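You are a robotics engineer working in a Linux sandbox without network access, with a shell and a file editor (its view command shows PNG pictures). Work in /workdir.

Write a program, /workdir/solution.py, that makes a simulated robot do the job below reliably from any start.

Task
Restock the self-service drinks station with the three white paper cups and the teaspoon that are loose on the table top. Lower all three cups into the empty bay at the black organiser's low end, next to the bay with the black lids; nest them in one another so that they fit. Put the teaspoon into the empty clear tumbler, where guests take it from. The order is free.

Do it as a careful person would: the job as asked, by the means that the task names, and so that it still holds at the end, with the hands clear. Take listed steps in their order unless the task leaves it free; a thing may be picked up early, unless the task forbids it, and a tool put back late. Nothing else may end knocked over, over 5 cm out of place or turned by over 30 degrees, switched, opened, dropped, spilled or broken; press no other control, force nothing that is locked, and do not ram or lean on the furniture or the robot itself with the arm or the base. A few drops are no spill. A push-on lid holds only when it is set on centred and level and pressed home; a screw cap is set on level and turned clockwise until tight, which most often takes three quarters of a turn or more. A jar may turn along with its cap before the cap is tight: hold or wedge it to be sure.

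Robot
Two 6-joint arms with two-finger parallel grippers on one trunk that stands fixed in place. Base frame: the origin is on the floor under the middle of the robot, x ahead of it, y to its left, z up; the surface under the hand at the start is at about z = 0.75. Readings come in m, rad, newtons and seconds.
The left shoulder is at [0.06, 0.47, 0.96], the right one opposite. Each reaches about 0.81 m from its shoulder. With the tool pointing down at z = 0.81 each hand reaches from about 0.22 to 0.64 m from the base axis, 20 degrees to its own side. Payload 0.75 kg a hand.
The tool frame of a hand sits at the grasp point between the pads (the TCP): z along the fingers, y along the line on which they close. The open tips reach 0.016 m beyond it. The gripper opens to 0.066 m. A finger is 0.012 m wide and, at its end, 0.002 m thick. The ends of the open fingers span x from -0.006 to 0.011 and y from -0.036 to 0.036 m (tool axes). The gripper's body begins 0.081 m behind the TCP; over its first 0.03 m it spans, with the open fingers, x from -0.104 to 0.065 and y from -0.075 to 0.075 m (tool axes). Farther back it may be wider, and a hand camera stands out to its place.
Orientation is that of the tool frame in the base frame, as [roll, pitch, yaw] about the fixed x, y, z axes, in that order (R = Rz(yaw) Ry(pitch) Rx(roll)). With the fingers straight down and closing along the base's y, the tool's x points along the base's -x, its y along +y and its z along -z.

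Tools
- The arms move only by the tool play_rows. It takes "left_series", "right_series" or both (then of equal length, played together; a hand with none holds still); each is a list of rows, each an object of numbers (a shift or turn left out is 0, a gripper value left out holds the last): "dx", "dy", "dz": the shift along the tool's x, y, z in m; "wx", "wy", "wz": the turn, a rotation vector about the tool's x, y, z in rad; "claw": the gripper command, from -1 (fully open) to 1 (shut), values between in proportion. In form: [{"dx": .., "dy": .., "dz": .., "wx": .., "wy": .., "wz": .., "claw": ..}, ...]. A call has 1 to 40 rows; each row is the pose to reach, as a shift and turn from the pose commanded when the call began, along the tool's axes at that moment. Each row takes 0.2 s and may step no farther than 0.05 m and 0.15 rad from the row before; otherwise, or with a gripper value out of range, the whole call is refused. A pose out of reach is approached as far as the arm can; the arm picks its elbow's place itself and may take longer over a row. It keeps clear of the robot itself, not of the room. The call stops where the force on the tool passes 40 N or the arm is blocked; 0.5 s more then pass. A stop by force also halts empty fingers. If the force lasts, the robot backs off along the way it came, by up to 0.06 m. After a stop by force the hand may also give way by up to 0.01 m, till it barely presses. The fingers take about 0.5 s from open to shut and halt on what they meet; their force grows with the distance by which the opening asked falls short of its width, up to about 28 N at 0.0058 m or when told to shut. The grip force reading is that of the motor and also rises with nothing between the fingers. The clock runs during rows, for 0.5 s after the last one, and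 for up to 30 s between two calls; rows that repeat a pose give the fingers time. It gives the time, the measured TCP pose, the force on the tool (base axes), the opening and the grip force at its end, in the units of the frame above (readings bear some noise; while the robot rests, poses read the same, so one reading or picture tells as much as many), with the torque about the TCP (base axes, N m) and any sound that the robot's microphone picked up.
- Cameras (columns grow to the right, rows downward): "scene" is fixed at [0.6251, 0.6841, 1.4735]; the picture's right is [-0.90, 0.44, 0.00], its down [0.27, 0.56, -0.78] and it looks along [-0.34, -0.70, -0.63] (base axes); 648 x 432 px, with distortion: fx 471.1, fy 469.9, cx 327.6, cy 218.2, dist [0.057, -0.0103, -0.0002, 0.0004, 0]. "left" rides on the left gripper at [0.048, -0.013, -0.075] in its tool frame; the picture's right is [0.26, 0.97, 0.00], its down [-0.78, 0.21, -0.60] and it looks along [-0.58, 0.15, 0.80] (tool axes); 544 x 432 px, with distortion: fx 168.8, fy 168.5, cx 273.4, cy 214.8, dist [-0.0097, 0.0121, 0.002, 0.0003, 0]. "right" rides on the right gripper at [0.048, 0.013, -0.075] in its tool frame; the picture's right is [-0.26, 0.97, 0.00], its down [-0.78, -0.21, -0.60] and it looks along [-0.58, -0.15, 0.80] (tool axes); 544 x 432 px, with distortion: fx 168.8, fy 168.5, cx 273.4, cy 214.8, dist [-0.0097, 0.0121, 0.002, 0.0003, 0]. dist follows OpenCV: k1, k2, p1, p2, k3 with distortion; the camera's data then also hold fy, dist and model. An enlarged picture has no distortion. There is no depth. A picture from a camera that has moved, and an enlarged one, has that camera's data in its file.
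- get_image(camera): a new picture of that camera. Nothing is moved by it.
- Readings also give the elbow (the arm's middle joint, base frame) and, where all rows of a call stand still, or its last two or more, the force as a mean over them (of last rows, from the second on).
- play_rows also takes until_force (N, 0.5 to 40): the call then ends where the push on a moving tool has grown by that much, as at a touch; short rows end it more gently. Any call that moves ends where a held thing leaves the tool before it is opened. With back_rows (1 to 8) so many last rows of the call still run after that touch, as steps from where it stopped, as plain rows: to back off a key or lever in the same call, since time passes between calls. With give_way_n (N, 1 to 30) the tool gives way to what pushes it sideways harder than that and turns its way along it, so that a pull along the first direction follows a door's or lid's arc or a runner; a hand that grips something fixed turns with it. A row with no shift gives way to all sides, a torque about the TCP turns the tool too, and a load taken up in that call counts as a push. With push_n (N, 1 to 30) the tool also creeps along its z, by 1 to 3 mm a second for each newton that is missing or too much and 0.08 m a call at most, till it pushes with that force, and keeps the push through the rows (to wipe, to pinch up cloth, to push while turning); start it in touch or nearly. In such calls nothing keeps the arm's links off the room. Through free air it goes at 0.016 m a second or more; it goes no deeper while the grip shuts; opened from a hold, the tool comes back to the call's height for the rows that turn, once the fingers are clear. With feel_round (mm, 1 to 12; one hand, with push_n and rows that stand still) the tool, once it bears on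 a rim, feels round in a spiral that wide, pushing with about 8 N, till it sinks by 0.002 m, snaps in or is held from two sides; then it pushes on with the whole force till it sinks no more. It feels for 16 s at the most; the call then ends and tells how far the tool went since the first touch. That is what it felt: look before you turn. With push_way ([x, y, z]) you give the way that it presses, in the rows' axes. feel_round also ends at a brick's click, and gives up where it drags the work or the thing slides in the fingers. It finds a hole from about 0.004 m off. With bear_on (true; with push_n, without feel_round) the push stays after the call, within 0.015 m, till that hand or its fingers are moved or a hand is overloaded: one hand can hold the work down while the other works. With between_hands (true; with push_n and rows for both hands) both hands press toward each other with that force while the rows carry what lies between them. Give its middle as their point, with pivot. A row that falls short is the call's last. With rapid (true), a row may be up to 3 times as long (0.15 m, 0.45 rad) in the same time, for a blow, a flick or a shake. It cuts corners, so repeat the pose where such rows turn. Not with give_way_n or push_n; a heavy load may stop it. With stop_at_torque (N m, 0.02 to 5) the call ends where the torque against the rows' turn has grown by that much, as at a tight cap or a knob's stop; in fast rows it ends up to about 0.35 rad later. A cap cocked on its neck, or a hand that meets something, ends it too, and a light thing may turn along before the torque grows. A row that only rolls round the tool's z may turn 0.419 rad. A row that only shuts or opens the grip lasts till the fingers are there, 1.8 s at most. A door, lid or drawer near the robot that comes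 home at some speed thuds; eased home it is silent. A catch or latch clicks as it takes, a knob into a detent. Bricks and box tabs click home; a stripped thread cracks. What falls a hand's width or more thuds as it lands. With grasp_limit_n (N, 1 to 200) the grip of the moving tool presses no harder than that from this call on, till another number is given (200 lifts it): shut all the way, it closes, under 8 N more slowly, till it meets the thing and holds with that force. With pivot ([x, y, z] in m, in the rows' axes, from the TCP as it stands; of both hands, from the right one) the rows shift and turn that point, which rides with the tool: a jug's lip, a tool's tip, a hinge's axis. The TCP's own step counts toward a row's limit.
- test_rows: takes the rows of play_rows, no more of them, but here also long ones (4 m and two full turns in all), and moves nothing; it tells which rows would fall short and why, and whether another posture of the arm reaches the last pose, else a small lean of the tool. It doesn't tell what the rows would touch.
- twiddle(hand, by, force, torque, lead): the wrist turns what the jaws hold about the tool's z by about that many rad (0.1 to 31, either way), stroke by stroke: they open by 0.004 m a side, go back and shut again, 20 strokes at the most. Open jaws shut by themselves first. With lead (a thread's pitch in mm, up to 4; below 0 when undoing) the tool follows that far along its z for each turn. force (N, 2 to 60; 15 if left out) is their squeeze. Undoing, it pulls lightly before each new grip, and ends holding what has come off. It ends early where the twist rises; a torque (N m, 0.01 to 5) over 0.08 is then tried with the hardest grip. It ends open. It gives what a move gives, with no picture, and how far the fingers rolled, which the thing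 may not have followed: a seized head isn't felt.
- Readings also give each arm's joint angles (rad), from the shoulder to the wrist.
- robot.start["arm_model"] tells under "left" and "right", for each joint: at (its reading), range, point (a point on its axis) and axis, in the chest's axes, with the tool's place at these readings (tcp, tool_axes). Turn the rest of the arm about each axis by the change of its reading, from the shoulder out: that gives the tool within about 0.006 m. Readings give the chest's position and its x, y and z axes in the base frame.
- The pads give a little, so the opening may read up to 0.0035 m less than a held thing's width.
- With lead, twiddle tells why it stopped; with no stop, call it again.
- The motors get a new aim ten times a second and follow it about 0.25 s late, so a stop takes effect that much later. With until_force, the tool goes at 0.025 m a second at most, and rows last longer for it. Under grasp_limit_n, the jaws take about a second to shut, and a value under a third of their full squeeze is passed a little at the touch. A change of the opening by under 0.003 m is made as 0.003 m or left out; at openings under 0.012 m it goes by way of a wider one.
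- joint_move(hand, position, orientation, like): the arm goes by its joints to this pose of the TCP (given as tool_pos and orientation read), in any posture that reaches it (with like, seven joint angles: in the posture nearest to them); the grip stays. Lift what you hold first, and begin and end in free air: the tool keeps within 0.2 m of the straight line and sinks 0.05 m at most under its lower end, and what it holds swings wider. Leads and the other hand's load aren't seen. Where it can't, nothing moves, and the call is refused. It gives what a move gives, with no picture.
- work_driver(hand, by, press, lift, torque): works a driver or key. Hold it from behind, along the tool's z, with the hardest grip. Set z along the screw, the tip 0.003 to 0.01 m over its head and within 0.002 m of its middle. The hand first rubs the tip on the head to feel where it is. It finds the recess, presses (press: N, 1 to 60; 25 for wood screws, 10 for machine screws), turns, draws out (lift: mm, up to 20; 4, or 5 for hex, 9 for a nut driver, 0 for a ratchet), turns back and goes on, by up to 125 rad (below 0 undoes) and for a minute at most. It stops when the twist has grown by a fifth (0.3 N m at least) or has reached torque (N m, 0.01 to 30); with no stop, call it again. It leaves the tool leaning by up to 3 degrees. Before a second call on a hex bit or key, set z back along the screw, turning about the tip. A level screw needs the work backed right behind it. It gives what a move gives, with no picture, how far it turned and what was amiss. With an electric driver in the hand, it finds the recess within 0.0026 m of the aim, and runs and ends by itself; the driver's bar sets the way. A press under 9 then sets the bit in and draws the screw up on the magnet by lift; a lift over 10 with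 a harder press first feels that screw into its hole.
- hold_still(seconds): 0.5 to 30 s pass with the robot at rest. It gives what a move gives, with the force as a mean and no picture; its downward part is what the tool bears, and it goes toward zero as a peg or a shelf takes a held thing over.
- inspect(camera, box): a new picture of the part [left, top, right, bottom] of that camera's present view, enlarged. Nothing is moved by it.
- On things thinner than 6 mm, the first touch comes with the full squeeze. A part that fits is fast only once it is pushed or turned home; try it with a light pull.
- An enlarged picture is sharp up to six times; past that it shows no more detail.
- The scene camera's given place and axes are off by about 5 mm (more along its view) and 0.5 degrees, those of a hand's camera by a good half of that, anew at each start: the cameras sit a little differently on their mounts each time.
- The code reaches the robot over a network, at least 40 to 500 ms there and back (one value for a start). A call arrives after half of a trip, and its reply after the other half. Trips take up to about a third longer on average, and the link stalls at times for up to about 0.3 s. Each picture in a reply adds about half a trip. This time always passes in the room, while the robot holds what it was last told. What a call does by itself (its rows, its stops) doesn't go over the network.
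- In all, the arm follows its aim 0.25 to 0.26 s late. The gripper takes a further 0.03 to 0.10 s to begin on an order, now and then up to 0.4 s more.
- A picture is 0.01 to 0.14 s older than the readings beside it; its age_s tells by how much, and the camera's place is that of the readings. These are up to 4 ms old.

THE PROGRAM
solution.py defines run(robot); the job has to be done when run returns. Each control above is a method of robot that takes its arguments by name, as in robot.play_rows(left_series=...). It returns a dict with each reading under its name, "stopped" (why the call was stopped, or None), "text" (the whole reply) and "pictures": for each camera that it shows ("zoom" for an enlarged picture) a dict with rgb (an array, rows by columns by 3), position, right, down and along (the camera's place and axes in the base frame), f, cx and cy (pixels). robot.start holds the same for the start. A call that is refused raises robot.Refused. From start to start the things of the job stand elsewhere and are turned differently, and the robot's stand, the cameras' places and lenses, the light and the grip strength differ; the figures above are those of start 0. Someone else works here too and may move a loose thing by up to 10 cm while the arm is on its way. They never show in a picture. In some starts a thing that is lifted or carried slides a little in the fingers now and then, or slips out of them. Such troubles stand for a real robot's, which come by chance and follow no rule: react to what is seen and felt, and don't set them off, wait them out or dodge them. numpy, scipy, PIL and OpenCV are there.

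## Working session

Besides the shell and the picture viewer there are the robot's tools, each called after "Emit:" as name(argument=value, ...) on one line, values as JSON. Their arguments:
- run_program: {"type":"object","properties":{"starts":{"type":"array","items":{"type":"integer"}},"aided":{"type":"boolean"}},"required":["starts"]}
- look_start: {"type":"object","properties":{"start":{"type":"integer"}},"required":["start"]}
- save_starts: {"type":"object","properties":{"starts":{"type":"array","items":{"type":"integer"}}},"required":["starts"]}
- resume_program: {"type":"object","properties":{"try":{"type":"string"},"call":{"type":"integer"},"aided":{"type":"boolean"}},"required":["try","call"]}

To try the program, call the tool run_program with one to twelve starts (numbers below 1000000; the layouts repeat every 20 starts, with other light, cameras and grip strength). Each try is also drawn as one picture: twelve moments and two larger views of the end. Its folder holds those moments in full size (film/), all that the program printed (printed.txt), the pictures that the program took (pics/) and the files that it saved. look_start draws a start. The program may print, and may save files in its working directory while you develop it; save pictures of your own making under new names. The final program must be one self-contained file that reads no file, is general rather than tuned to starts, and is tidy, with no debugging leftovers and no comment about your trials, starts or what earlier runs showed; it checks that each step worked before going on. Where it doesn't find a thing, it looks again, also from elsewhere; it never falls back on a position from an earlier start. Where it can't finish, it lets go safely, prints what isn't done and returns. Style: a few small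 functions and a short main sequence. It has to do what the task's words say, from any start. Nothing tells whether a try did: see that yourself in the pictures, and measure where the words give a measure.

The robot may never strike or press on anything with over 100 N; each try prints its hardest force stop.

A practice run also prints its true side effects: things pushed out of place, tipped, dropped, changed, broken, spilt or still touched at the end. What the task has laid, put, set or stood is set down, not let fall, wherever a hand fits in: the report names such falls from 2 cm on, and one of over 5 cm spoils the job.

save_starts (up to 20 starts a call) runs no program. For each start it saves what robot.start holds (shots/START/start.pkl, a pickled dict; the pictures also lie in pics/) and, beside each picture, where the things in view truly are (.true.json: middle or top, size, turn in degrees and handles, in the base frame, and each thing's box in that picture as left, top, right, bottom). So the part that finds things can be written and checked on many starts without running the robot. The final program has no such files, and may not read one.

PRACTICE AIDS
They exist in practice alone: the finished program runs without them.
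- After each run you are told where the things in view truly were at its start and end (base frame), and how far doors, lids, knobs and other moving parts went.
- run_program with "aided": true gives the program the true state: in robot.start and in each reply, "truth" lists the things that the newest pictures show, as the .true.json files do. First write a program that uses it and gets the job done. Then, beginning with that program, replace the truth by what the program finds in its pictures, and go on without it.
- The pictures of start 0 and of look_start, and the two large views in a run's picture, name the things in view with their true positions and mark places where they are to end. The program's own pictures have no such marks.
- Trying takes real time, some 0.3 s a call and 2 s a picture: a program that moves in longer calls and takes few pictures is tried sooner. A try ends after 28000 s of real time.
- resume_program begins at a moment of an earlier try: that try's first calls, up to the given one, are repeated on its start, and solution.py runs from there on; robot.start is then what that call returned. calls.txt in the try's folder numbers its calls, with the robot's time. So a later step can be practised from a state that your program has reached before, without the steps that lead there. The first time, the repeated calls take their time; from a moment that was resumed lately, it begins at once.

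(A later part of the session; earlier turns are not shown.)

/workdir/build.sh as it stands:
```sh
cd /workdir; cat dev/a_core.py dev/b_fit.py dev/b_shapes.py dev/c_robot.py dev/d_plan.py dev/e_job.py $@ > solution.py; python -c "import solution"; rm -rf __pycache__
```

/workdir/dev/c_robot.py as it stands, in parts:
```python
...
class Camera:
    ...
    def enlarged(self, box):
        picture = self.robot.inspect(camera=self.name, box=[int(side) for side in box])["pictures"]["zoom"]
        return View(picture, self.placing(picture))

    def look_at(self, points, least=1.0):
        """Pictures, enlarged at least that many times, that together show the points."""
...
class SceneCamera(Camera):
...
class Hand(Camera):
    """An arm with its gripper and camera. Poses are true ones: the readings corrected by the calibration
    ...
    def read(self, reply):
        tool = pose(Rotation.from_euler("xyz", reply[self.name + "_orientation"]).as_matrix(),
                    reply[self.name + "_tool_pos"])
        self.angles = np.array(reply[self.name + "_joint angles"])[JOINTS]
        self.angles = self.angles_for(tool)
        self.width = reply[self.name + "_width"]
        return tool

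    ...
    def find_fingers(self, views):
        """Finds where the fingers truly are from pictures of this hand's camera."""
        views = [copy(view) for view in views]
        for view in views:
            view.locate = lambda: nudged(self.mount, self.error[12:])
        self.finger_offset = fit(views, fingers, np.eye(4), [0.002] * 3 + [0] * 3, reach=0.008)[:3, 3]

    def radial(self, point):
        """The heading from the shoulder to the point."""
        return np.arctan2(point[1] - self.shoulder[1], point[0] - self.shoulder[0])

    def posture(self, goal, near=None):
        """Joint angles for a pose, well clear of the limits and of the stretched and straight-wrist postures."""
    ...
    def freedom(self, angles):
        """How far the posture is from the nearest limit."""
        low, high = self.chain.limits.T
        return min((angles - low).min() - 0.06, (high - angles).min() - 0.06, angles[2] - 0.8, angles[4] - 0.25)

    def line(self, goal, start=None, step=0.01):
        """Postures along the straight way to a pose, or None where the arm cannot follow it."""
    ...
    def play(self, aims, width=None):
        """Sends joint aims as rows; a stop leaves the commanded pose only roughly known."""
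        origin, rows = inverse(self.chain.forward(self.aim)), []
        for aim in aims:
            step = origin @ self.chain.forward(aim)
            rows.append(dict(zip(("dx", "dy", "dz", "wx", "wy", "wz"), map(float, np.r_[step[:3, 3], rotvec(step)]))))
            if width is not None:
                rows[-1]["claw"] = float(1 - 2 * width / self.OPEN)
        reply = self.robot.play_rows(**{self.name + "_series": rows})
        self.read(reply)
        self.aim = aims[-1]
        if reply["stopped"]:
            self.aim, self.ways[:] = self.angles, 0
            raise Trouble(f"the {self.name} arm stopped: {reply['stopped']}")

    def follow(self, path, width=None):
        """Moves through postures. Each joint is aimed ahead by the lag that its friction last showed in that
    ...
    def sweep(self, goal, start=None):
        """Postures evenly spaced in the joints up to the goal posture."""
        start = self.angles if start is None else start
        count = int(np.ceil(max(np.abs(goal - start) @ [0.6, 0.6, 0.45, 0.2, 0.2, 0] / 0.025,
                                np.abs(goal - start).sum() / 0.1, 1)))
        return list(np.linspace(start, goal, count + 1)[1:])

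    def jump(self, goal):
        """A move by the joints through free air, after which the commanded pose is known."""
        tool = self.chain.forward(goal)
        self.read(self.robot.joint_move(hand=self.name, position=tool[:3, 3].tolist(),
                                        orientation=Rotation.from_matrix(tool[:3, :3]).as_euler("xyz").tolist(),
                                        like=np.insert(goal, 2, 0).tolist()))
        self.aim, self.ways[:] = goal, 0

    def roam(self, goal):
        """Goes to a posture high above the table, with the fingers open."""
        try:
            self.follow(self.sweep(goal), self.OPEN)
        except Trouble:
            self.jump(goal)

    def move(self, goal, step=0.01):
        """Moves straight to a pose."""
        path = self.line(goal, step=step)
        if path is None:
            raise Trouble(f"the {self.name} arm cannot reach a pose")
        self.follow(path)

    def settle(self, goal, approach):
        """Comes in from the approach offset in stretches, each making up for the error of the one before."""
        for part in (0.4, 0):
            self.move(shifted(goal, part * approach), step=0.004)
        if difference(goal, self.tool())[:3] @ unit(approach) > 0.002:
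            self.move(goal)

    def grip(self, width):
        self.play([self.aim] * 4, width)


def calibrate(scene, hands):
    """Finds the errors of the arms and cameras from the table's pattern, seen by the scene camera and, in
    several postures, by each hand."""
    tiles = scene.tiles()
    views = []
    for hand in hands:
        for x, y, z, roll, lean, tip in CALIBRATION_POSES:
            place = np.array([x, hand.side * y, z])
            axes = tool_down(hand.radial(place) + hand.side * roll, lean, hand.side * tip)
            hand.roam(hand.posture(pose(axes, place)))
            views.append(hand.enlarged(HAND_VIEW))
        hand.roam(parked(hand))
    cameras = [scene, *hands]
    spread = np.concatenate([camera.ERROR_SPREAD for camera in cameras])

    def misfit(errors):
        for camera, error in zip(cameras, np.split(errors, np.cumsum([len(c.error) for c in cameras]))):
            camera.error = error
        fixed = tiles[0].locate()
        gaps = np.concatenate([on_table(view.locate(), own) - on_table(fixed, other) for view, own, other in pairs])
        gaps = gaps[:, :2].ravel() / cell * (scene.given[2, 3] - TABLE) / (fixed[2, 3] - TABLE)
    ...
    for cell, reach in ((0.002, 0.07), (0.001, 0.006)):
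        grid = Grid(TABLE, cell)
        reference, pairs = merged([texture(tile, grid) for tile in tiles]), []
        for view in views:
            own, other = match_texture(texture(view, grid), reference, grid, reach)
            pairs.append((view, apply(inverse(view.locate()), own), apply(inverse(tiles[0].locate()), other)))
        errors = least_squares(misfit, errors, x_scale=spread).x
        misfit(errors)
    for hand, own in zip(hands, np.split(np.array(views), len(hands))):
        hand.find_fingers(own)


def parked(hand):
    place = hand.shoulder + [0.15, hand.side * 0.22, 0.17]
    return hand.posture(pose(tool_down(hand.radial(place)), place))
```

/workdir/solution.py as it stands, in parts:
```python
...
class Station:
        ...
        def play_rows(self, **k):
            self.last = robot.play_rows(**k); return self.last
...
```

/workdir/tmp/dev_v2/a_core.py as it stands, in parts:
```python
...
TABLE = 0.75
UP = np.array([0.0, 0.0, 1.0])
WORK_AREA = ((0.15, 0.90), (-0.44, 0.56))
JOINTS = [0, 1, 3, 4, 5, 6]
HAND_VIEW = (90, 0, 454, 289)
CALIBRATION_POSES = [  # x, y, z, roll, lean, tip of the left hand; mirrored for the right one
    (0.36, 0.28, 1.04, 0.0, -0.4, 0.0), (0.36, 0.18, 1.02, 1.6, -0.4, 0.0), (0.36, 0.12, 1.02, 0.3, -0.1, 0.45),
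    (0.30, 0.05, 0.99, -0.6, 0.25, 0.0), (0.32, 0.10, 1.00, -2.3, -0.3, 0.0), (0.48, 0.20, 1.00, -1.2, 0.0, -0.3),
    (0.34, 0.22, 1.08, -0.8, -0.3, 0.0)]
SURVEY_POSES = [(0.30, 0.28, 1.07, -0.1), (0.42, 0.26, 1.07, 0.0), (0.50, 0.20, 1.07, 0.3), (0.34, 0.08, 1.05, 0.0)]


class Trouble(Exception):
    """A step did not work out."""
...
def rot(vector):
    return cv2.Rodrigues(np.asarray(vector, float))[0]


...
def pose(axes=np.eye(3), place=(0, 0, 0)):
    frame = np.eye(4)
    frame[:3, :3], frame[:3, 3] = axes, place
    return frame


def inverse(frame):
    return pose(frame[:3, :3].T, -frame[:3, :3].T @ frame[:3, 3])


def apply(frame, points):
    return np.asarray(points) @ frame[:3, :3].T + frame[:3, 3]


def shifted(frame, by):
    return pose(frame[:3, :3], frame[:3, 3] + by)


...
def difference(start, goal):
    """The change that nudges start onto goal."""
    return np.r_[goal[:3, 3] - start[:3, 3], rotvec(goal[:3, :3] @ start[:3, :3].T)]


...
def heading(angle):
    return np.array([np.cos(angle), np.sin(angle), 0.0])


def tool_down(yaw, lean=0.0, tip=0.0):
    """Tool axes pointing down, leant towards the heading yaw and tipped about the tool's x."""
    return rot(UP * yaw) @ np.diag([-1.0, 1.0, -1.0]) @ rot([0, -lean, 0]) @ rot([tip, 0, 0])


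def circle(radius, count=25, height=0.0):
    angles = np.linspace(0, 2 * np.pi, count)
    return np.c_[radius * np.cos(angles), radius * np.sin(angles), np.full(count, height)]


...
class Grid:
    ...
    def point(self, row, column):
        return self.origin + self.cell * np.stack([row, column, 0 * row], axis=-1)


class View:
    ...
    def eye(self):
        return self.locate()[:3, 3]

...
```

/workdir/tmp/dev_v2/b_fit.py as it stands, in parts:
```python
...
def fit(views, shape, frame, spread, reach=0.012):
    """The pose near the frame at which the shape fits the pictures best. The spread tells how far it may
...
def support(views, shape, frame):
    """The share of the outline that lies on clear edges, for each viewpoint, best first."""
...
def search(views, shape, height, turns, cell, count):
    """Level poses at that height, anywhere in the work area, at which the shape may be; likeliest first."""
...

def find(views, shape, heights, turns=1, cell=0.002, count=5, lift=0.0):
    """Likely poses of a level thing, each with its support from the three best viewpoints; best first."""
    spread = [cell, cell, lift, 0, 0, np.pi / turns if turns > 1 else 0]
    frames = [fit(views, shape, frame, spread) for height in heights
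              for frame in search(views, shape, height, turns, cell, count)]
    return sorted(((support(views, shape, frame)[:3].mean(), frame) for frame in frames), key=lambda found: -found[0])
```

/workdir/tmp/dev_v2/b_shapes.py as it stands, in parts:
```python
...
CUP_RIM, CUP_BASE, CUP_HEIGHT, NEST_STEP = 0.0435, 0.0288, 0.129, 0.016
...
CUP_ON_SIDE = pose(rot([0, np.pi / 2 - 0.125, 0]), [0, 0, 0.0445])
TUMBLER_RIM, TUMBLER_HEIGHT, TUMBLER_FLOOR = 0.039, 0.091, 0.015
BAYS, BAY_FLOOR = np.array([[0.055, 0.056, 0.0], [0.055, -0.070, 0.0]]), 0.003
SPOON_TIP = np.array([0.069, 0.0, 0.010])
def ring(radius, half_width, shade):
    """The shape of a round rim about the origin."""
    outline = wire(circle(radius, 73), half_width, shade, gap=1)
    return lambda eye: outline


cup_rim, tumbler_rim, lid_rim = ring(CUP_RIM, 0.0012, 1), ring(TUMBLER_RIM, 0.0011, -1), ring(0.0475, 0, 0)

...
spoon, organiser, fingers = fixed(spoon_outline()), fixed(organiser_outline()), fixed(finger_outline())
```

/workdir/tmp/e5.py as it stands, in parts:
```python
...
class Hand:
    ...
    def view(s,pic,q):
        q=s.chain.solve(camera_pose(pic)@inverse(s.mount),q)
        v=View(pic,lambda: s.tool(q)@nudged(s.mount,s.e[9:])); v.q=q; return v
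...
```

```bash
cd /workdir
python - <<'E'
def edit(p,*pairs):
    s=open(p).read()
    for a,b in pairs:
        assert s.count(a)==1,(p,a,s.count(a)); s=s.replace(a,b)
    open(p,'w').write(s)
edit('dev/b_shapes.py',
 ("cup_rim, tumbler_rim, lid_rim = ring(CUP_RIM, 0.0012, 1), ring(TUMBLER_RIM, 0.0011, -1), ring(0.0475, 0, 0)",
  "cup_rim, tumbler_rim, lid_top = ring(CUP_RIM, 0.0012, 1), ring(TUMBLER_RIM, 0.0011, -1), ring(LID_TOP, 0, 0)"),
 ("BAYS, BAY_FLOOR = np.array([[0.055, 0.056, 0.0], [0.055, -0.070, 0.0]]), 0.003",
  "BAYS = np.array([[0.055, 0.056, 0.003], [0.055, -0.070, 0.003]])  # floors of the organiser's two low bays\nLID_TOP, LIDS_HEIGHT = 0.040, 0.047"))
edit('dev/b_fit.py',
 ('''def find(views, shape, heights, turns=1, cell=0.002, count=5, lift=0.0):
    """Likely poses of a level thing, each with its support from the three best viewpoints; best first."""
    spread = [cell, cell, lift, 0, 0, np.pi / turns if turns > 1 else 0]
    frames = [fit(views, shape, frame, spread) for height in heights
              for frame in search(views, shape, height, turns, cell, count)]
    return sorted(((support(views, shape, frame)[:3].mean(), frame) for frame in frames), key=lambda found: -found[0])
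''','''def rated(views, shape, guesses, spread):
    """The fitted pose for each guess, after its support from the three best viewpoints."""
    frames = (fit(views, shape, guess, spread) for guess in guesses)
    return [(support(views, shape, frame)[:3].mean(), frame) for frame in frames]


def find(views, shape, heights, turns=1, cell=0.002, count=5, lift=0.0):
    """Rated poses of a level thing that may be anywhere."""
    guesses = [frame for height in heights for frame in search(views, shape, height, turns, cell, count)]
    return rated(views, shape, guesses, [cell, cell, lift, 0, 0, np.pi / turns if turns > 1 else 0])


def likely(found, least):
    """The poses rated above that, best first."""
    return [frame for score, frame in sorted(found, key=lambda each: -each[0]) if score > least]


def likeliest(found, least):
    return next(iter(likely(found, least)), None)
'''))
edit('dev/c_robot.py',
 ("return min((angles - low).min() - 0.06, (high - angles).min() - 0.06, angles[2] - 0.8, angles[4] - 0.25)",
  "return min((angles - low).min() - 0.03, (high - angles).min() - 0.03, angles[2] - 0.72, angles[4] - 0.2)"),
 ('''        self.play([self.aim] * 4, width)
''','''        self.play([self.aim] * 4, width)

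    def holds(self):
        return 0.0003 < self.width < 0.012
'''))
edit('dev/a_core.py',
 ("SURVEY_POSES = [(0.30, 0.28, 1.07, -0.1), (0.42, 0.26, 1.07, 0.0), (0.50, 0.20, 1.07, 0.3), (0.34, 0.08, 1.05, 0.0)]\n",
  """SURVEYS = [  # x, y, z, lean of the left hand, for a first look and two further ones
    [(0.30, 0.28, 1.07, -0.1), (0.42, 0.26, 1.07, 0.0), (0.50, 0.20, 1.07, 0.3), (0.34, 0.08, 1.05, 0.0)],
    [(0.34, 0.36, 1.04, -0.3), (0.54, 0.26, 1.03, 0.1), (0.46, 0.10, 1.02, 0.1), (0.30, 0.14, 1.02, -0.2)],
    [(0.46, 0.38, 1.03, -0.2), (0.38, 0.18, 1.02, -0.3), (0.52, 0.12, 1.02, 0.5), (0.26, 0.03, 1.02, 0.0)]]
"""))
E
cat > dev/d_plan.py <<'E'


# ---------------------------------------------------------------- what is on the table

class Layout:
    """The things on the table, as found in a set of pictures; None stands for one that was not found.
    The bay is the empty one's floor in the organiser's frame, if that is known already."""

    def __init__(self, views, bay):
        self.organiser = likeliest(find(views, organiser, [TABLE], turns=90, cell=0.004, count=3), 0.33)
        self.tumbler = likeliest(find(views, tumbler_rim, [TABLE + TUMBLER_HEIGHT], lift=0.001), 0.55)
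        self.bay = self.empty_bay(views) if bay is None and self.organiser is not None else bay
        self.floor = None if self.organiser is None or self.bay is None else apply(self.organiser, self.bay)
        self.stack, self.cups = None, []
        self.add_cups(likely(find(views, cup_rim, TABLE + CUP_HEIGHT + NEST_STEP * np.arange(3), lift=0.003), 0.6))
        if len(self.cups) + self.stacked() < 3:
            fallen = likely(find(views, fallen_cup, [TABLE], turns=48, cell=0.004), 0.5)
            self.add_cups(frame @ CUP_ON_SIDE for frame in fallen)
        self.spoon = self.find_spoon(views)
        self.spoon_placed = self.spoon is not None and self.spoon[2, 3] > TABLE + 0.03

    def empty_bay(self, views):
        guesses = [self.organiser @ pose(place=bay + LIDS_HEIGHT * UP) for bay in BAYS]
        lids = [score for score, _ in rated(views, lid_top, guesses, [0.004, 0.004, 0.003, 0, 0, 0])]
        return BAYS[np.argmin(lids)] if np.ptp(lids) > 0.25 else None

    def find_spoon(self, views):
        found = find(views, spoon, [TABLE], turns=90, count=12)
        if self.tumbler is not None:
            guesses = [Spoon.leaning(self.tumbler, turn, 0.63, 0) for turn in TURNS[::2]]
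            found += rated(views, spoon, guesses, [0.003, 0.003, 0.002, 0.1, 0.04, 0.12])
        return likeliest(found, 0.6)

    def add_cups(self, frames):
        for frame in frames:
            if any(apart(frame[:3, 3], other[:3, 3]) < 0.04 for other in self.all_cups()):
                continue
            if self.floor is not None and apart(frame[:3, 3], self.floor) < 0.045 and frame[2, 2] > 0.9:
                self.stack = frame
            else:
                self.cups.append(frame)

    def all_cups(self):
        return self.cups + ([] if self.stack is None else [self.stack])

    def stacked(self):
        return 0 if self.stack is None else 1 + round((self.stack[2, 3] - self.floor[2] - CUP_HEIGHT) / NEST_STEP)

    def complete(self):
        found = all(thing is not None for thing in (self.floor, self.tumbler, self.spoon))
        return found and len(self.cups) + self.stacked() == 3

    def undone(self):
        """What is left of the job, in words."""
        cups = [f"only {self.stacked()} of the cups seen in the bay"] if self.stacked() < 3 else []
        return cups + ([] if self.spoon_placed else ["the teaspoon not seen in the tumbler"])

    def blocks(self, leave_out=None):
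        """Upright solids round the things and the robot's stand: frame of the top, half sizes, corner radius."""
        blocks = [(pose(place=[0, 0, 0.832]), [0.183, 1], 0)]
        if self.organiser is not None:
            blocks += [(self.organiser @ pose(place=[x, 0, top]), [0.289 - x, 0.127], 0)
                       for x, top in ((0.1445, 0.075), (0.17, 0.10), (0.195, 0.135))]
        if self.tumbler is not None:
            blocks.append((self.tumbler, [0, 0], TUMBLER_RIM + 0.002))
        for frame in (frame for frame in self.all_cups() if frame is not leave_out):
            for depth, radius in ((0, CUP_RIM), (0.5, 0.037), (1, CUP_BASE)):
                middle = apply(frame, -depth * CUP_HEIGHT * UP)
                blocks.append((pose(place=middle + radius * np.hypot(*frame[:2, 2]) * UP), [0, 0], radius + 0.002))
        return blocks


def apart(point, other):
    return np.linalg.norm(point[:2] - other[:2])


def clearance(points, blocks):
    """The least distance from the points to the blocks."""
    gaps = []
    for frame, half, radius in blocks:
        local = apply(inverse(frame), points)
        beside = np.linalg.norm(np.maximum(np.abs(local[:, :2]) - half, 0), axis=1) - radius
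        gaps.append(np.maximum(beside, local[:, 2]).min())
    return min(gaps)


# ---------------------------------------------------------------- how things are held and where they go
#
# Grips are poses of the tool in a thing's frame; targets are poses that a thing may end in. Each comes with
# a cost. A spread tells fit() how far off a thing may be, and least is the support that counts as seen.

TURNS = np.arange(24) * np.pi / 12


class Cup:
    name, shape, opening, least = "cup", staticmethod(cup), 0.028, 0.7
    body = np.r_[circle(CUP_RIM), circle(0.037, height=-CUP_HEIGHT / 2), circle(CUP_BASE, height=-CUP_HEIGHT)]
    spread, spread_held = [0.004, 0.004, 0.002, 0.015, 0.015, 0], [0.003, 0.003, 0.003, 0.05, 0.05, 0]

    @staticmethod
    def grips():
        """Pinches of the wall at the rim."""
        for lean, side, turn in product((0.44, 0.7, 0.95), (1, -1), TURNS):
            axes = tool_down(turn, 0, -side * 0.1) @ rot([0, -lean, 0])
            wall = 0.0427 * heading(turn - side * np.pi / 2) - 0.007 * UP
            yield pose(axes, wall - axes @ [0.003, 0, 0.008]), 0.5 * (lean - 0.44) + 0.15 * (side < 0)

    @staticmethod
    def approach(frame):
        return 0.035 * frame[:3, 2]

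    @staticmethod
    def resting(point):
        return [(pose(rot(UP * turn), point + CUP_HEIGHT * UP), 0) for turn in TURNS]


class Spoon:
    name, shape, opening, least = "teaspoon", staticmethod(spoon), 0.02, 0.65
    body = spoon(UP)[::4, :3]
    spread, spread_held = [0.004, 0.004, 0, 0, 0, 0.06], [0.003, 0.002, 0.002, 0.08, 0.08, 0.04]

    @staticmethod
    def grips():
        """Pinches of the handle with the fingertips just clear of the table, by choice with the camera on the
        side of the bowl."""
        for side, lean, tip in product((1, -1), (0.6, 0.45, 0.3, 0.15, 0, -0.15), (0, -0.2, 0.2)):
            axes = tool_down(np.pi * (side > 0), 0, tip) @ rot([0, side * lean, 0])
            place = [-0.019, 0, 0.001 + 0.005 * abs(lean) + 0.01 * abs(tip)]
            cost = 0.25 * abs(lean - 0.35) + 0.8 * abs(tip) + 0.15 * (side < 0)
            yield pose(axes, place - axes @ [0.0037, 0, 0.016]), cost

    @staticmethod
    def approach(frame):
        return 0.03 * UP

    @staticmethod
    def resting(point):
        return [(pose(rot(UP * turn), point), 0) for turn in TURNS]

    @staticmethod
    def leaning(tumbler, turn, tilt, roll):
        """The pose in which the spoon stands on its bowl, across the middle of the tumbler."""
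        axes, depth = rot(UP * turn) @ rot([0, np.pi / 2 - tilt, 0]) @ rot([roll, 0, 0]), TUMBLER_DEPTH - 0.005
        return pose(axes, tumbler[:3, 3] + depth * (np.tan(tilt) / 2 * heading(turn) - UP) - axes @ SPOON_TIP)


class EmptyBay:
    name, shape, spread, least, rise = "organiser", staticmethod(organiser), [0.003, 0.003, 0, 0, 0, 0.01], 0.33, 0.115

    def __init__(self, layout):
        self.frame, self.bay = layout.organiser, layout.bay

    def targets(self):
        return Cup.resting(apply(self.frame, self.bay) + 0.002 * UP)


class Stack:
    name, shape, spread, least, rise = "stack", staticmethod(cup_rim), [0.004, 0.004, 0.002, 0.02, 0.02, 0], 0.6, 0.128

    def __init__(self, layout):
        self.frame = layout.stack

    def targets(self):
        return Cup.resting(self.frame[:3, 3] + (NEST_STEP + 0.006 - CUP_HEIGHT) * UP)


class Tumbler:
    name, shape, spread, least, rise = "tumbler", staticmethod(tumbler_rim), [0.004, 0.004, 0.001, 0, 0, 0], 0.45, 0.095

    def __init__(self, layout):
        self.frame = layout.tumbler

    def targets(self):
        return [(Spoon.leaning(self.frame, turn, tilt, roll), 0.5 * (0.52 - tilt) + 0.3 * abs(roll))
                for tilt, roll, turn in product((0.52, 0.36, 0.2), (0, -0.35, 0.35), TURNS)]


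class Spot:
    """A free place on the table."""
    name, frame, rise = "table", None, 0.05

    def __init__(self, kind, point):
        self.targets = lambda: kind.resting(point + 0.002 * UP)


def free_spots(kind, near, blocks):
    """The spots in front of the robot that have room for the thing, nearest to a point first."""
    points = [np.array([x, y, TABLE]) for x, y in product((0.30, 0.36, 0.42), np.arange(-0.12, 0.29, 0.05))]
    points = [point for point in points if clearance(point[None] - UP, blocks) > 0.085]
    return [Spot(kind, point) for point in sorted(points, key=lambda point: apart(point, near))]


# ---------------------------------------------------------------- choosing grips and ways

def box(x, y, z):
    """Points that fill a box."""
    axes = [np.linspace(low, high, 2 + int((high - low) / 0.03)) for low, high in (x, y, z)]
    return np.stack(np.meshgrid(*axes), axis=-1).reshape(-1, 3)


PALM = np.r_[box((-0.025, 0.022), (-0.035, 0.035), (-0.08, -0.03)), box((0.03, 0.065), (-0.03, 0.03), (-0.09, -0.06)),
             box((-0.022, 0.025), (-0.075, 0.075), (-0.11, -0.08)), box((-0.12, -0.06), (-0.03, 0.03), (-0.135, -0.085)),
             box((-0.035, 0.035), (-0.035, 0.035), (-0.24, -0.11))]
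GRIPPER = np.r_[PALM, box((-0.002, 0.009), (-0.017, 0.017), (0.0, 0.016))]
MOST_EASE = 0.5


def ease(hand, tool, approach, points, blocks):
    """How comfortably the hand takes a pose from the approach offset, the points keeping clear of the blocks."""
    poses = (tool, shifted(tool, approach))
    if any(min(clearance(apply(each, points), blocks), apply(each, PALM)[:, 2].min() - TABLE) < 0.008 for each in poses):
        return -np.inf
    postures = [hand.posture(each) for each in poses]
    if any(angles is None or hand.freedom(angles) < 0.08 for angles in postures) or np.ptp(postures, axis=0).max() > 1:
        return -np.inf
    return min(MOST_EASE, *map(hand.freedom, postures)) - 0.03 * abs(postures[0][5]) - 0.05 * abs(postures[0][3])


def best_release(hand, grip, place, blocks, near=None):
    """The easiest pose of the tool that puts a held thing in its place, after its ease; near is a pose to keep to."""
    turn = lambda tool: 0 if near is None else 2 * np.linalg.norm(difference(near, tool)[3:])
    options = [(cost + turn(target @ grip), target @ grip) for target, cost in place.targets()]
    best = -np.inf, None
    for cost, tool in sorted(options, key=lambda option: option[0]):
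        if MOST_EASE - cost > best[0]:
            score = ease(hand, tool, place.rise * UP, PALM, blocks) - cost
            best = (score, tool) if score > best[0] else best
    return best


def best_grip(hands, kind, frame, place, blocks):
    """The hand and grip with which a thing is both taken and put in its place most easily, or None."""
    options = [(ease(hand, frame @ grip, kind.approach(frame), GRIPPER, blocks) - cost, cost, hand, grip)
               for hand in hands for grip, cost in kind.grips()]
    best = -np.inf, None
    for score, cost, hand, grip in sorted(options, key=lambda option: -option[0]):
        if score > best[0] + 0.02:
            score = min(score, best_release(hand, grip, place, blocks)[0] + 0.1 - cost)
            best = (score, (hand, grip)) if score > best[0] else best
    return best[1]


def is_clear(hand, path, points, blocks, margin):
    swept = np.concatenate([apply(hand.tool(angles), points) for angles in path])
    return min(clearance(swept, blocks), swept[:, 2].min() - TABLE) > margin


def way_up(hand, angles, points, height, blocks):
    """Postures from the given one up until all points pass that height, drawing in if the reach needs it."""
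    tool, ways = hand.tool(angles), []
    rise = max(height - apply(tool, points)[:, 2].min(), 0)
    for pull in (0, 0.04, 0.08, 0.12):
        path = hand.line(shifted(tool, rise * UP - pull * heading(hand.radial(tool[:3, 3]))), angles)
        if path and (pull == 0 or is_clear(hand, path, points, blocks, 0.008)):
            ways.append(path)
    return max(ways, key=lambda path: min(hand.freedom(path[-1]), 0.15), default=None)


def route(hand, goal, points, blocks):
    """A way to a pose: the postures up and across above everything, and those down."""
    ceiling, goal = max(frame[2, 3] for frame, _, _ in blocks), hand.posture(goal)
    for spare in (0.025, 0.05, 0.09) if goal is not None else ():
        up, down = (way_up(hand, angles, points, ceiling + spare, blocks) for angles in (hand.angles, goal))
        if up and down and is_clear(hand, across := hand.sweep(down[-1], up[-1]), points, blocks, 0.02):
            return up + across, down[-2::-1] + [goal]
    raise Trouble(f"the {hand.name} arm finds no free way")
E
sed -i 's/TUMBLER_RIM, TUMBLER_HEIGHT, TUMBLER_FLOOR = 0.039, 0.091, 0.015/TUMBLER_RIM, TUMBLER_HEIGHT, TUMBLER_DEPTH = 0.039, 0.091, 0.080/' dev/b_shapes.py
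cat > dev/e_job.py <<'E'


# ---------------------------------------------------------------- the job

class Transfer:
    """One hand taking one thing from its frame to a place."""

    def __init__(self, scene, blocks, kind, frame, place, hand, grip):
        self.scene, self.blocks, self.kind, self.frame, self.place = scene, blocks, kind, frame, place
        self.hand, self.grip = hand, grip

    def sight(self, shape, guesses, spread, least):
        """The exact pose of a thing near one of the guesses, from new close pictures; None if it is not there."""
        outline = np.concatenate([apply(guess, shape(apply(inverse(guess), self.scene.given[:3, 3]))[:, :3])
                                  for guess in guesses])
        around = np.concatenate([outline + 0.01 * way for way in np.r_[np.eye(3), -np.eye(3)]])
        views = self.hand.look_at(around) + self.scene.look_at(around)
        frames = [fit(views, shape, guess, spread) for guess in guesses]
        doubts = [0.25 * np.linalg.norm(difference(guesses[0], guess)[3:]) for guess in guesses]
        return likeliest([(support(views, shape, frame)[:2] @ [1, 0.5] - doubt, frame)
                          for frame, doubt in zip(frames, doubts)], least)

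    def confirm(self, thing, frame):
        """The exact pose of a thing that ought to stand at the frame."""
        frame = self.sight(thing.shape, [frame], thing.spread, thing.least)
        if frame is None:
            raise Trouble(f"the {thing.name} is no longer where it was")
        return frame

    def check_grip(self, must_see=True):
        """Measures how the thing sits in the fingers, in which it may have swung or slid."""
        tool = self.hand.tool()
        guesses = [tool @ pose(rot([0, swing, 0])) @ inverse(self.grip) for swing in (0, -0.17, 0.17, -0.34, 0.34)]
        frame = self.sight(self.kind.shape, guesses, self.kind.spread_held, 0.55) if self.hand.holds() else None
        if frame is not None:
            self.grip = inverse(frame) @ tool
        elif must_see:
            raise Trouble(f"the {self.kind.name} is not seen in the {self.hand.name} hand")

    def pick_up(self):
        hand, approach = self.hand, self.kind.approach(self.frame)
        for leg in route(hand, shifted(self.frame @ self.grip, approach), GRIPPER, self.blocks + [OVER_CUPS]):
            hand.follow(leg, self.kind.opening)
            self.frame = self.confirm(self.kind, self.frame)
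        goal = self.frame @ self.grip
        hand.move(shifted(goal, 0.75 * approach), step=0.004)
        try:
            hand.settle(goal, approach)
            hand.grip(0)
            hand.move(shifted(hand.tool(), 0.015 * UP), step=0.005)
            self.check_grip()
        except Trouble:
            if hand.holds():
                hand.move(goal, step=0.004)
            self.release(approach)
            raise

    def aim_at(self, place, near=None):
        """The pose of the tool at which the thing is to be let go."""
        tool = best_release(self.hand, self.grip, place, self.blocks, near)[1]
        if tool is None:
            raise Trouble(f"the {self.hand.name} hand cannot bring the {self.kind.name} to the {place.name}")
        return tool

    def load(self):
        return np.r_[GRIPPER, apply(inverse(self.grip), self.kind.body)]

    def set_down(self, place):
        hand, goal = self.hand, self.aim_at(place)
        hand.follow(sum(route(hand, shifted(goal, place.rise * UP), self.load(), self.blocks), []))
        if place.frame is not None:
            place.frame = self.confirm(place, place.frame)
        for heights in ((place.rise - 0.008, 0.035), (0.027,)):
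            self.check_grip(must_see=place.frame is not None)
            goal = self.aim_at(place, near=goal)
            for height in heights:
                hand.move(shifted(goal, height * UP), step=0.006)
        try:
            hand.settle(goal, 0.03 * UP)
        except Trouble:
            if np.linalg.norm(difference(hand.tool(), goal)[:3]) > 0.01:
                raise
        self.release(0.04 * UP)

    def release(self, away):
        self.hand.grip(0.022)
        self.hand.move(shifted(self.hand.tool(), away), step=0.007)

    def put_aside(self):
        """Sets the thing on the table, away from where its place may have been moved to; failing that, lowers
        it as far as there is room."""
        hand = self.hand
        if self.place.frame is not None:
            self.blocks = self.blocks + [(self.place.frame, [0, 0], 0.14)]
        for spot in free_spots(self.kind, self.frame[:3, 3], self.blocks)[:6]:
            if not hand.holds() or worked(self.set_down, spot):
                return
        while (path := hand.line(shifted(hand.tool(), -0.01 * UP))) and is_clear(hand, path, self.load(), self.blocks, 0):
            hand.follow(path)
        self.release(0.04 * UP)

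    def rise(self):
        path = way_up(self.hand, self.hand.angles, GRIPPER, TABLE + 0.24, self.blocks)
        if path is None:
            raise Trouble(f"the {self.hand.name} arm finds no way up")
        self.hand.follow(path)

    def carry_out(self):
        """Ends with the hand empty and parked, however the steps went."""
        worked(self.pick_up)
        for _ in range(2):
            if self.hand.holds():
                worked(self.set_down, self.place)
        if self.hand.holds():
            worked(self.put_aside)
        if not any(worked(self.rise) for _ in range(3)):
            raise Trouble(f"the {self.hand.name} arm is stuck")
        self.hand.park()


def worked(step, *arguments):
    try:
        step(*arguments)
        return True
    except Trouble as trouble:
        print(trouble)
        return False


def survey(scene, hands, bay):
    """Finds the things on the table; while any is missing it adds pictures from other places."""
    views = scene.tiles()
    for poses in SURVEYS:
        for hand in hands:
            views += hand.pictures_from([pose(tool_down(0, lean), [x, hand.side * y, z]) for x, y, z, lean in poses])
        layout = Layout(views, bay)
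        if layout.complete():
            break
    return layout


def errands(layout):
    """What is to be moved, as kind, frame and place: cups nearest the bay first, then the spoon."""
    if layout.floor is not None:
        for frame in sorted(layout.cups, key=lambda frame: apart(frame[:3, 3], layout.floor)):
            yield Cup, frame, (EmptyBay if layout.stack is None else Stack)(layout)
    if layout.spoon is not None and layout.tumbler is not None and not layout.spoon_placed:
        yield Spoon, layout.spoon, Tumbler(layout)


def next_transfer(scene, hands, layout):
    """A thing straight to its place or, where no one hand can do that, to a spot nearer to it."""
    options = list(errands(layout))
    for kind, frame, place in list(options):
        options += [(kind, frame, spot) for spot in free_spots(kind, place.frame[:3, 3], layout.blocks())[:6:2]]
    for kind, frame, place in options:
        blocks = layout.blocks(leave_out=frame)
        if choice := best_grip(hands, kind, frame, place, blocks):
            return Transfer(scene, blocks, kind, frame, place, *choice)
    return None


def run(robot):
    scene, hands, layout = SceneCamera(robot), [Hand(robot, "left"), Hand(robot, "right")], None
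    try:
        calibrate(scene, hands)
        layout = survey(scene, hands, None)
        for _ in range(MOST_TRANSFERS):
            transfer = next_transfer(scene, hands, layout) if layout.undone() else None
            if transfer is None:
                break
            transfer.carry_out()
            layout = survey(scene, hands, layout.bay)
    except (Trouble, robot.Refused) as trouble:
        print("Gave up:", trouble)
    undone = ["nothing moved"] if layout is None else layout.undone()
    print("Not done: " + "; ".join(undone) if undone else "Done.")
E
python - <<'E'
def edit(p,*pairs):
    s=open(p).read()
    for a,b in pairs:
        assert s.count(a)==1,(p,a,s.count(a)); s=s.replace(a,b)
    open(p,'w').write(s)
s=open('/workdir/dev/c_robot.py').read()
a=s.index("    tiles = scene.tiles()\n    views = []"); b=s.index("    cameras = [scene, *hands]")
old=s[a:b]
a=s.index("\n\ndef parked(hand)"); tail=s[a:]
edit('/workdir/dev/c_robot.py',
 (old,'''    for hand in hands:
        hand.jump(hand.parking())
    tiles, own_views = scene.tiles(), []
    for hand in hands:
        own_views.append(hand.pictures_from(
            [pose(tool_down(hand.radial([x, hand.side * y]) + hand.side * roll, lean, hand.side * tip),
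                  [x, hand.side * y, z]) for x, y, z, roll, lean, tip in CALIBRATION_POSES]))
'''),
 ("        for view in views:\n            own, other = match","        for view in sum(own_views, []):\n            own, other = match"),
 ("    for hand, own in zip(hands, np.split(np.array(views), len(hands))):\n        hand.find_fingers(own)","    for hand, views in zip(hands, own_views):\n        hand.find_fingers(views)"),
 (tail,""),
 ('''    def move(self, goal, step=0.01):
''','''    def parking(self):
        """The posture in which the arm is out of the way and out of the scene camera's view."""
        place = self.shoulder + [0.15, self.side * 0.22, 0.17]
        return self.posture(pose(tool_down(self.radial(place)), place))

    def park(self):
        self.roam(self.parking())
        self.jump(self.parking())

    def pictures_from(self, poses):
        """Takes a picture at each of the poses that is within reach, and parks."""
        views = []
        for goal in (goal for goal in map(self.posture, poses) if goal is not None):
            self.roam(goal)
            views.append(self.enlarged(HAND_VIEW))
        self.park()
        return views

    def move(self, goal, step=0.01):
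'''),
 ('''        reply = self.robot.play_rows(**{self.name + "_series": rows})
''','''        try:
            reply = self.robot.play_rows(**{self.name + "_series": rows})
        except self.robot.Refused as refusal:
            raise Trouble(f"the {self.name} arm refused a move: {refusal}")
'''))
edit('/workdir/dev/a_core.py',("JOINTS = [0","MOST_TRANSFERS = 12\nJOINTS = [0"))
edit('/workdir/dev/d_plan.py',("MOST_EASE = 0.5\n","MOST_EASE = 0.5\nOVER_CUPS = (pose(place=(TABLE + CUP_HEIGHT) * UP), [1, 1], 0)\n"))
E
tail -30 dev/c_robot.py; sh build.sh; grep -n "parked" solution.py
```

```text
    several postures, by each hand."""
    for hand in hands:
        hand.jump(hand.parking())
    tiles, own_views = scene.tiles(), []
    for hand in hands:
        own_views.append(hand.pictures_from(
            [pose(tool_down(hand.radial([x, hand.side * y]) + hand.side * roll, lean, hand.side * tip),
                  [x, hand.side * y, z]) for x, y, z, roll, lean, tip in CALIBRATION_POSES]))
    cameras = [scene, *hands]
    spread = np.concatenate([camera.ERROR_SPREAD for camera in cameras])

    def misfit(errors):
        for camera, error in zip(cameras, np.split(errors, np.cumsum([len(c.error) for c in cameras]))):
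            camera.error = error
        fixed = tiles[0].locate()
        gaps = np.concatenate([on_table(view.locate(), own) - on_table(fixed, other) for view, own, other in pairs])
        gaps = gaps[:, :2].ravel() / cell * (scene.given[2, 3] - TABLE) / (fixed[2, 3] - TABLE)
        return np.r_[gaps / (1 + gaps ** 2) ** 0.25, errors / spread]

    errors = np.zeros(len(spread))
    for cell, reach in ((0.002, 0.07), (0.001, 0.006)):
        grid = Grid(TABLE, cell)
        reference, pairs = merged([texture(tile, grid) for tile in tiles]), []
        for view in sum(own_views, []):
            own, other = match_texture(texture(view, grid), reference, grid, reach)
            pairs.append((view, apply(inverse(view.locate()), own), apply(inverse(tiles[0].locate()), other)))
        errors = least_squares(misfit, errors, x_scale=spread).x
        misfit(errors)
    for hand, views in zip(hands, own_views):
        hand.find_fingers(views)
1086:        """Ends with the hand empty and parked, however the steps went."""
```

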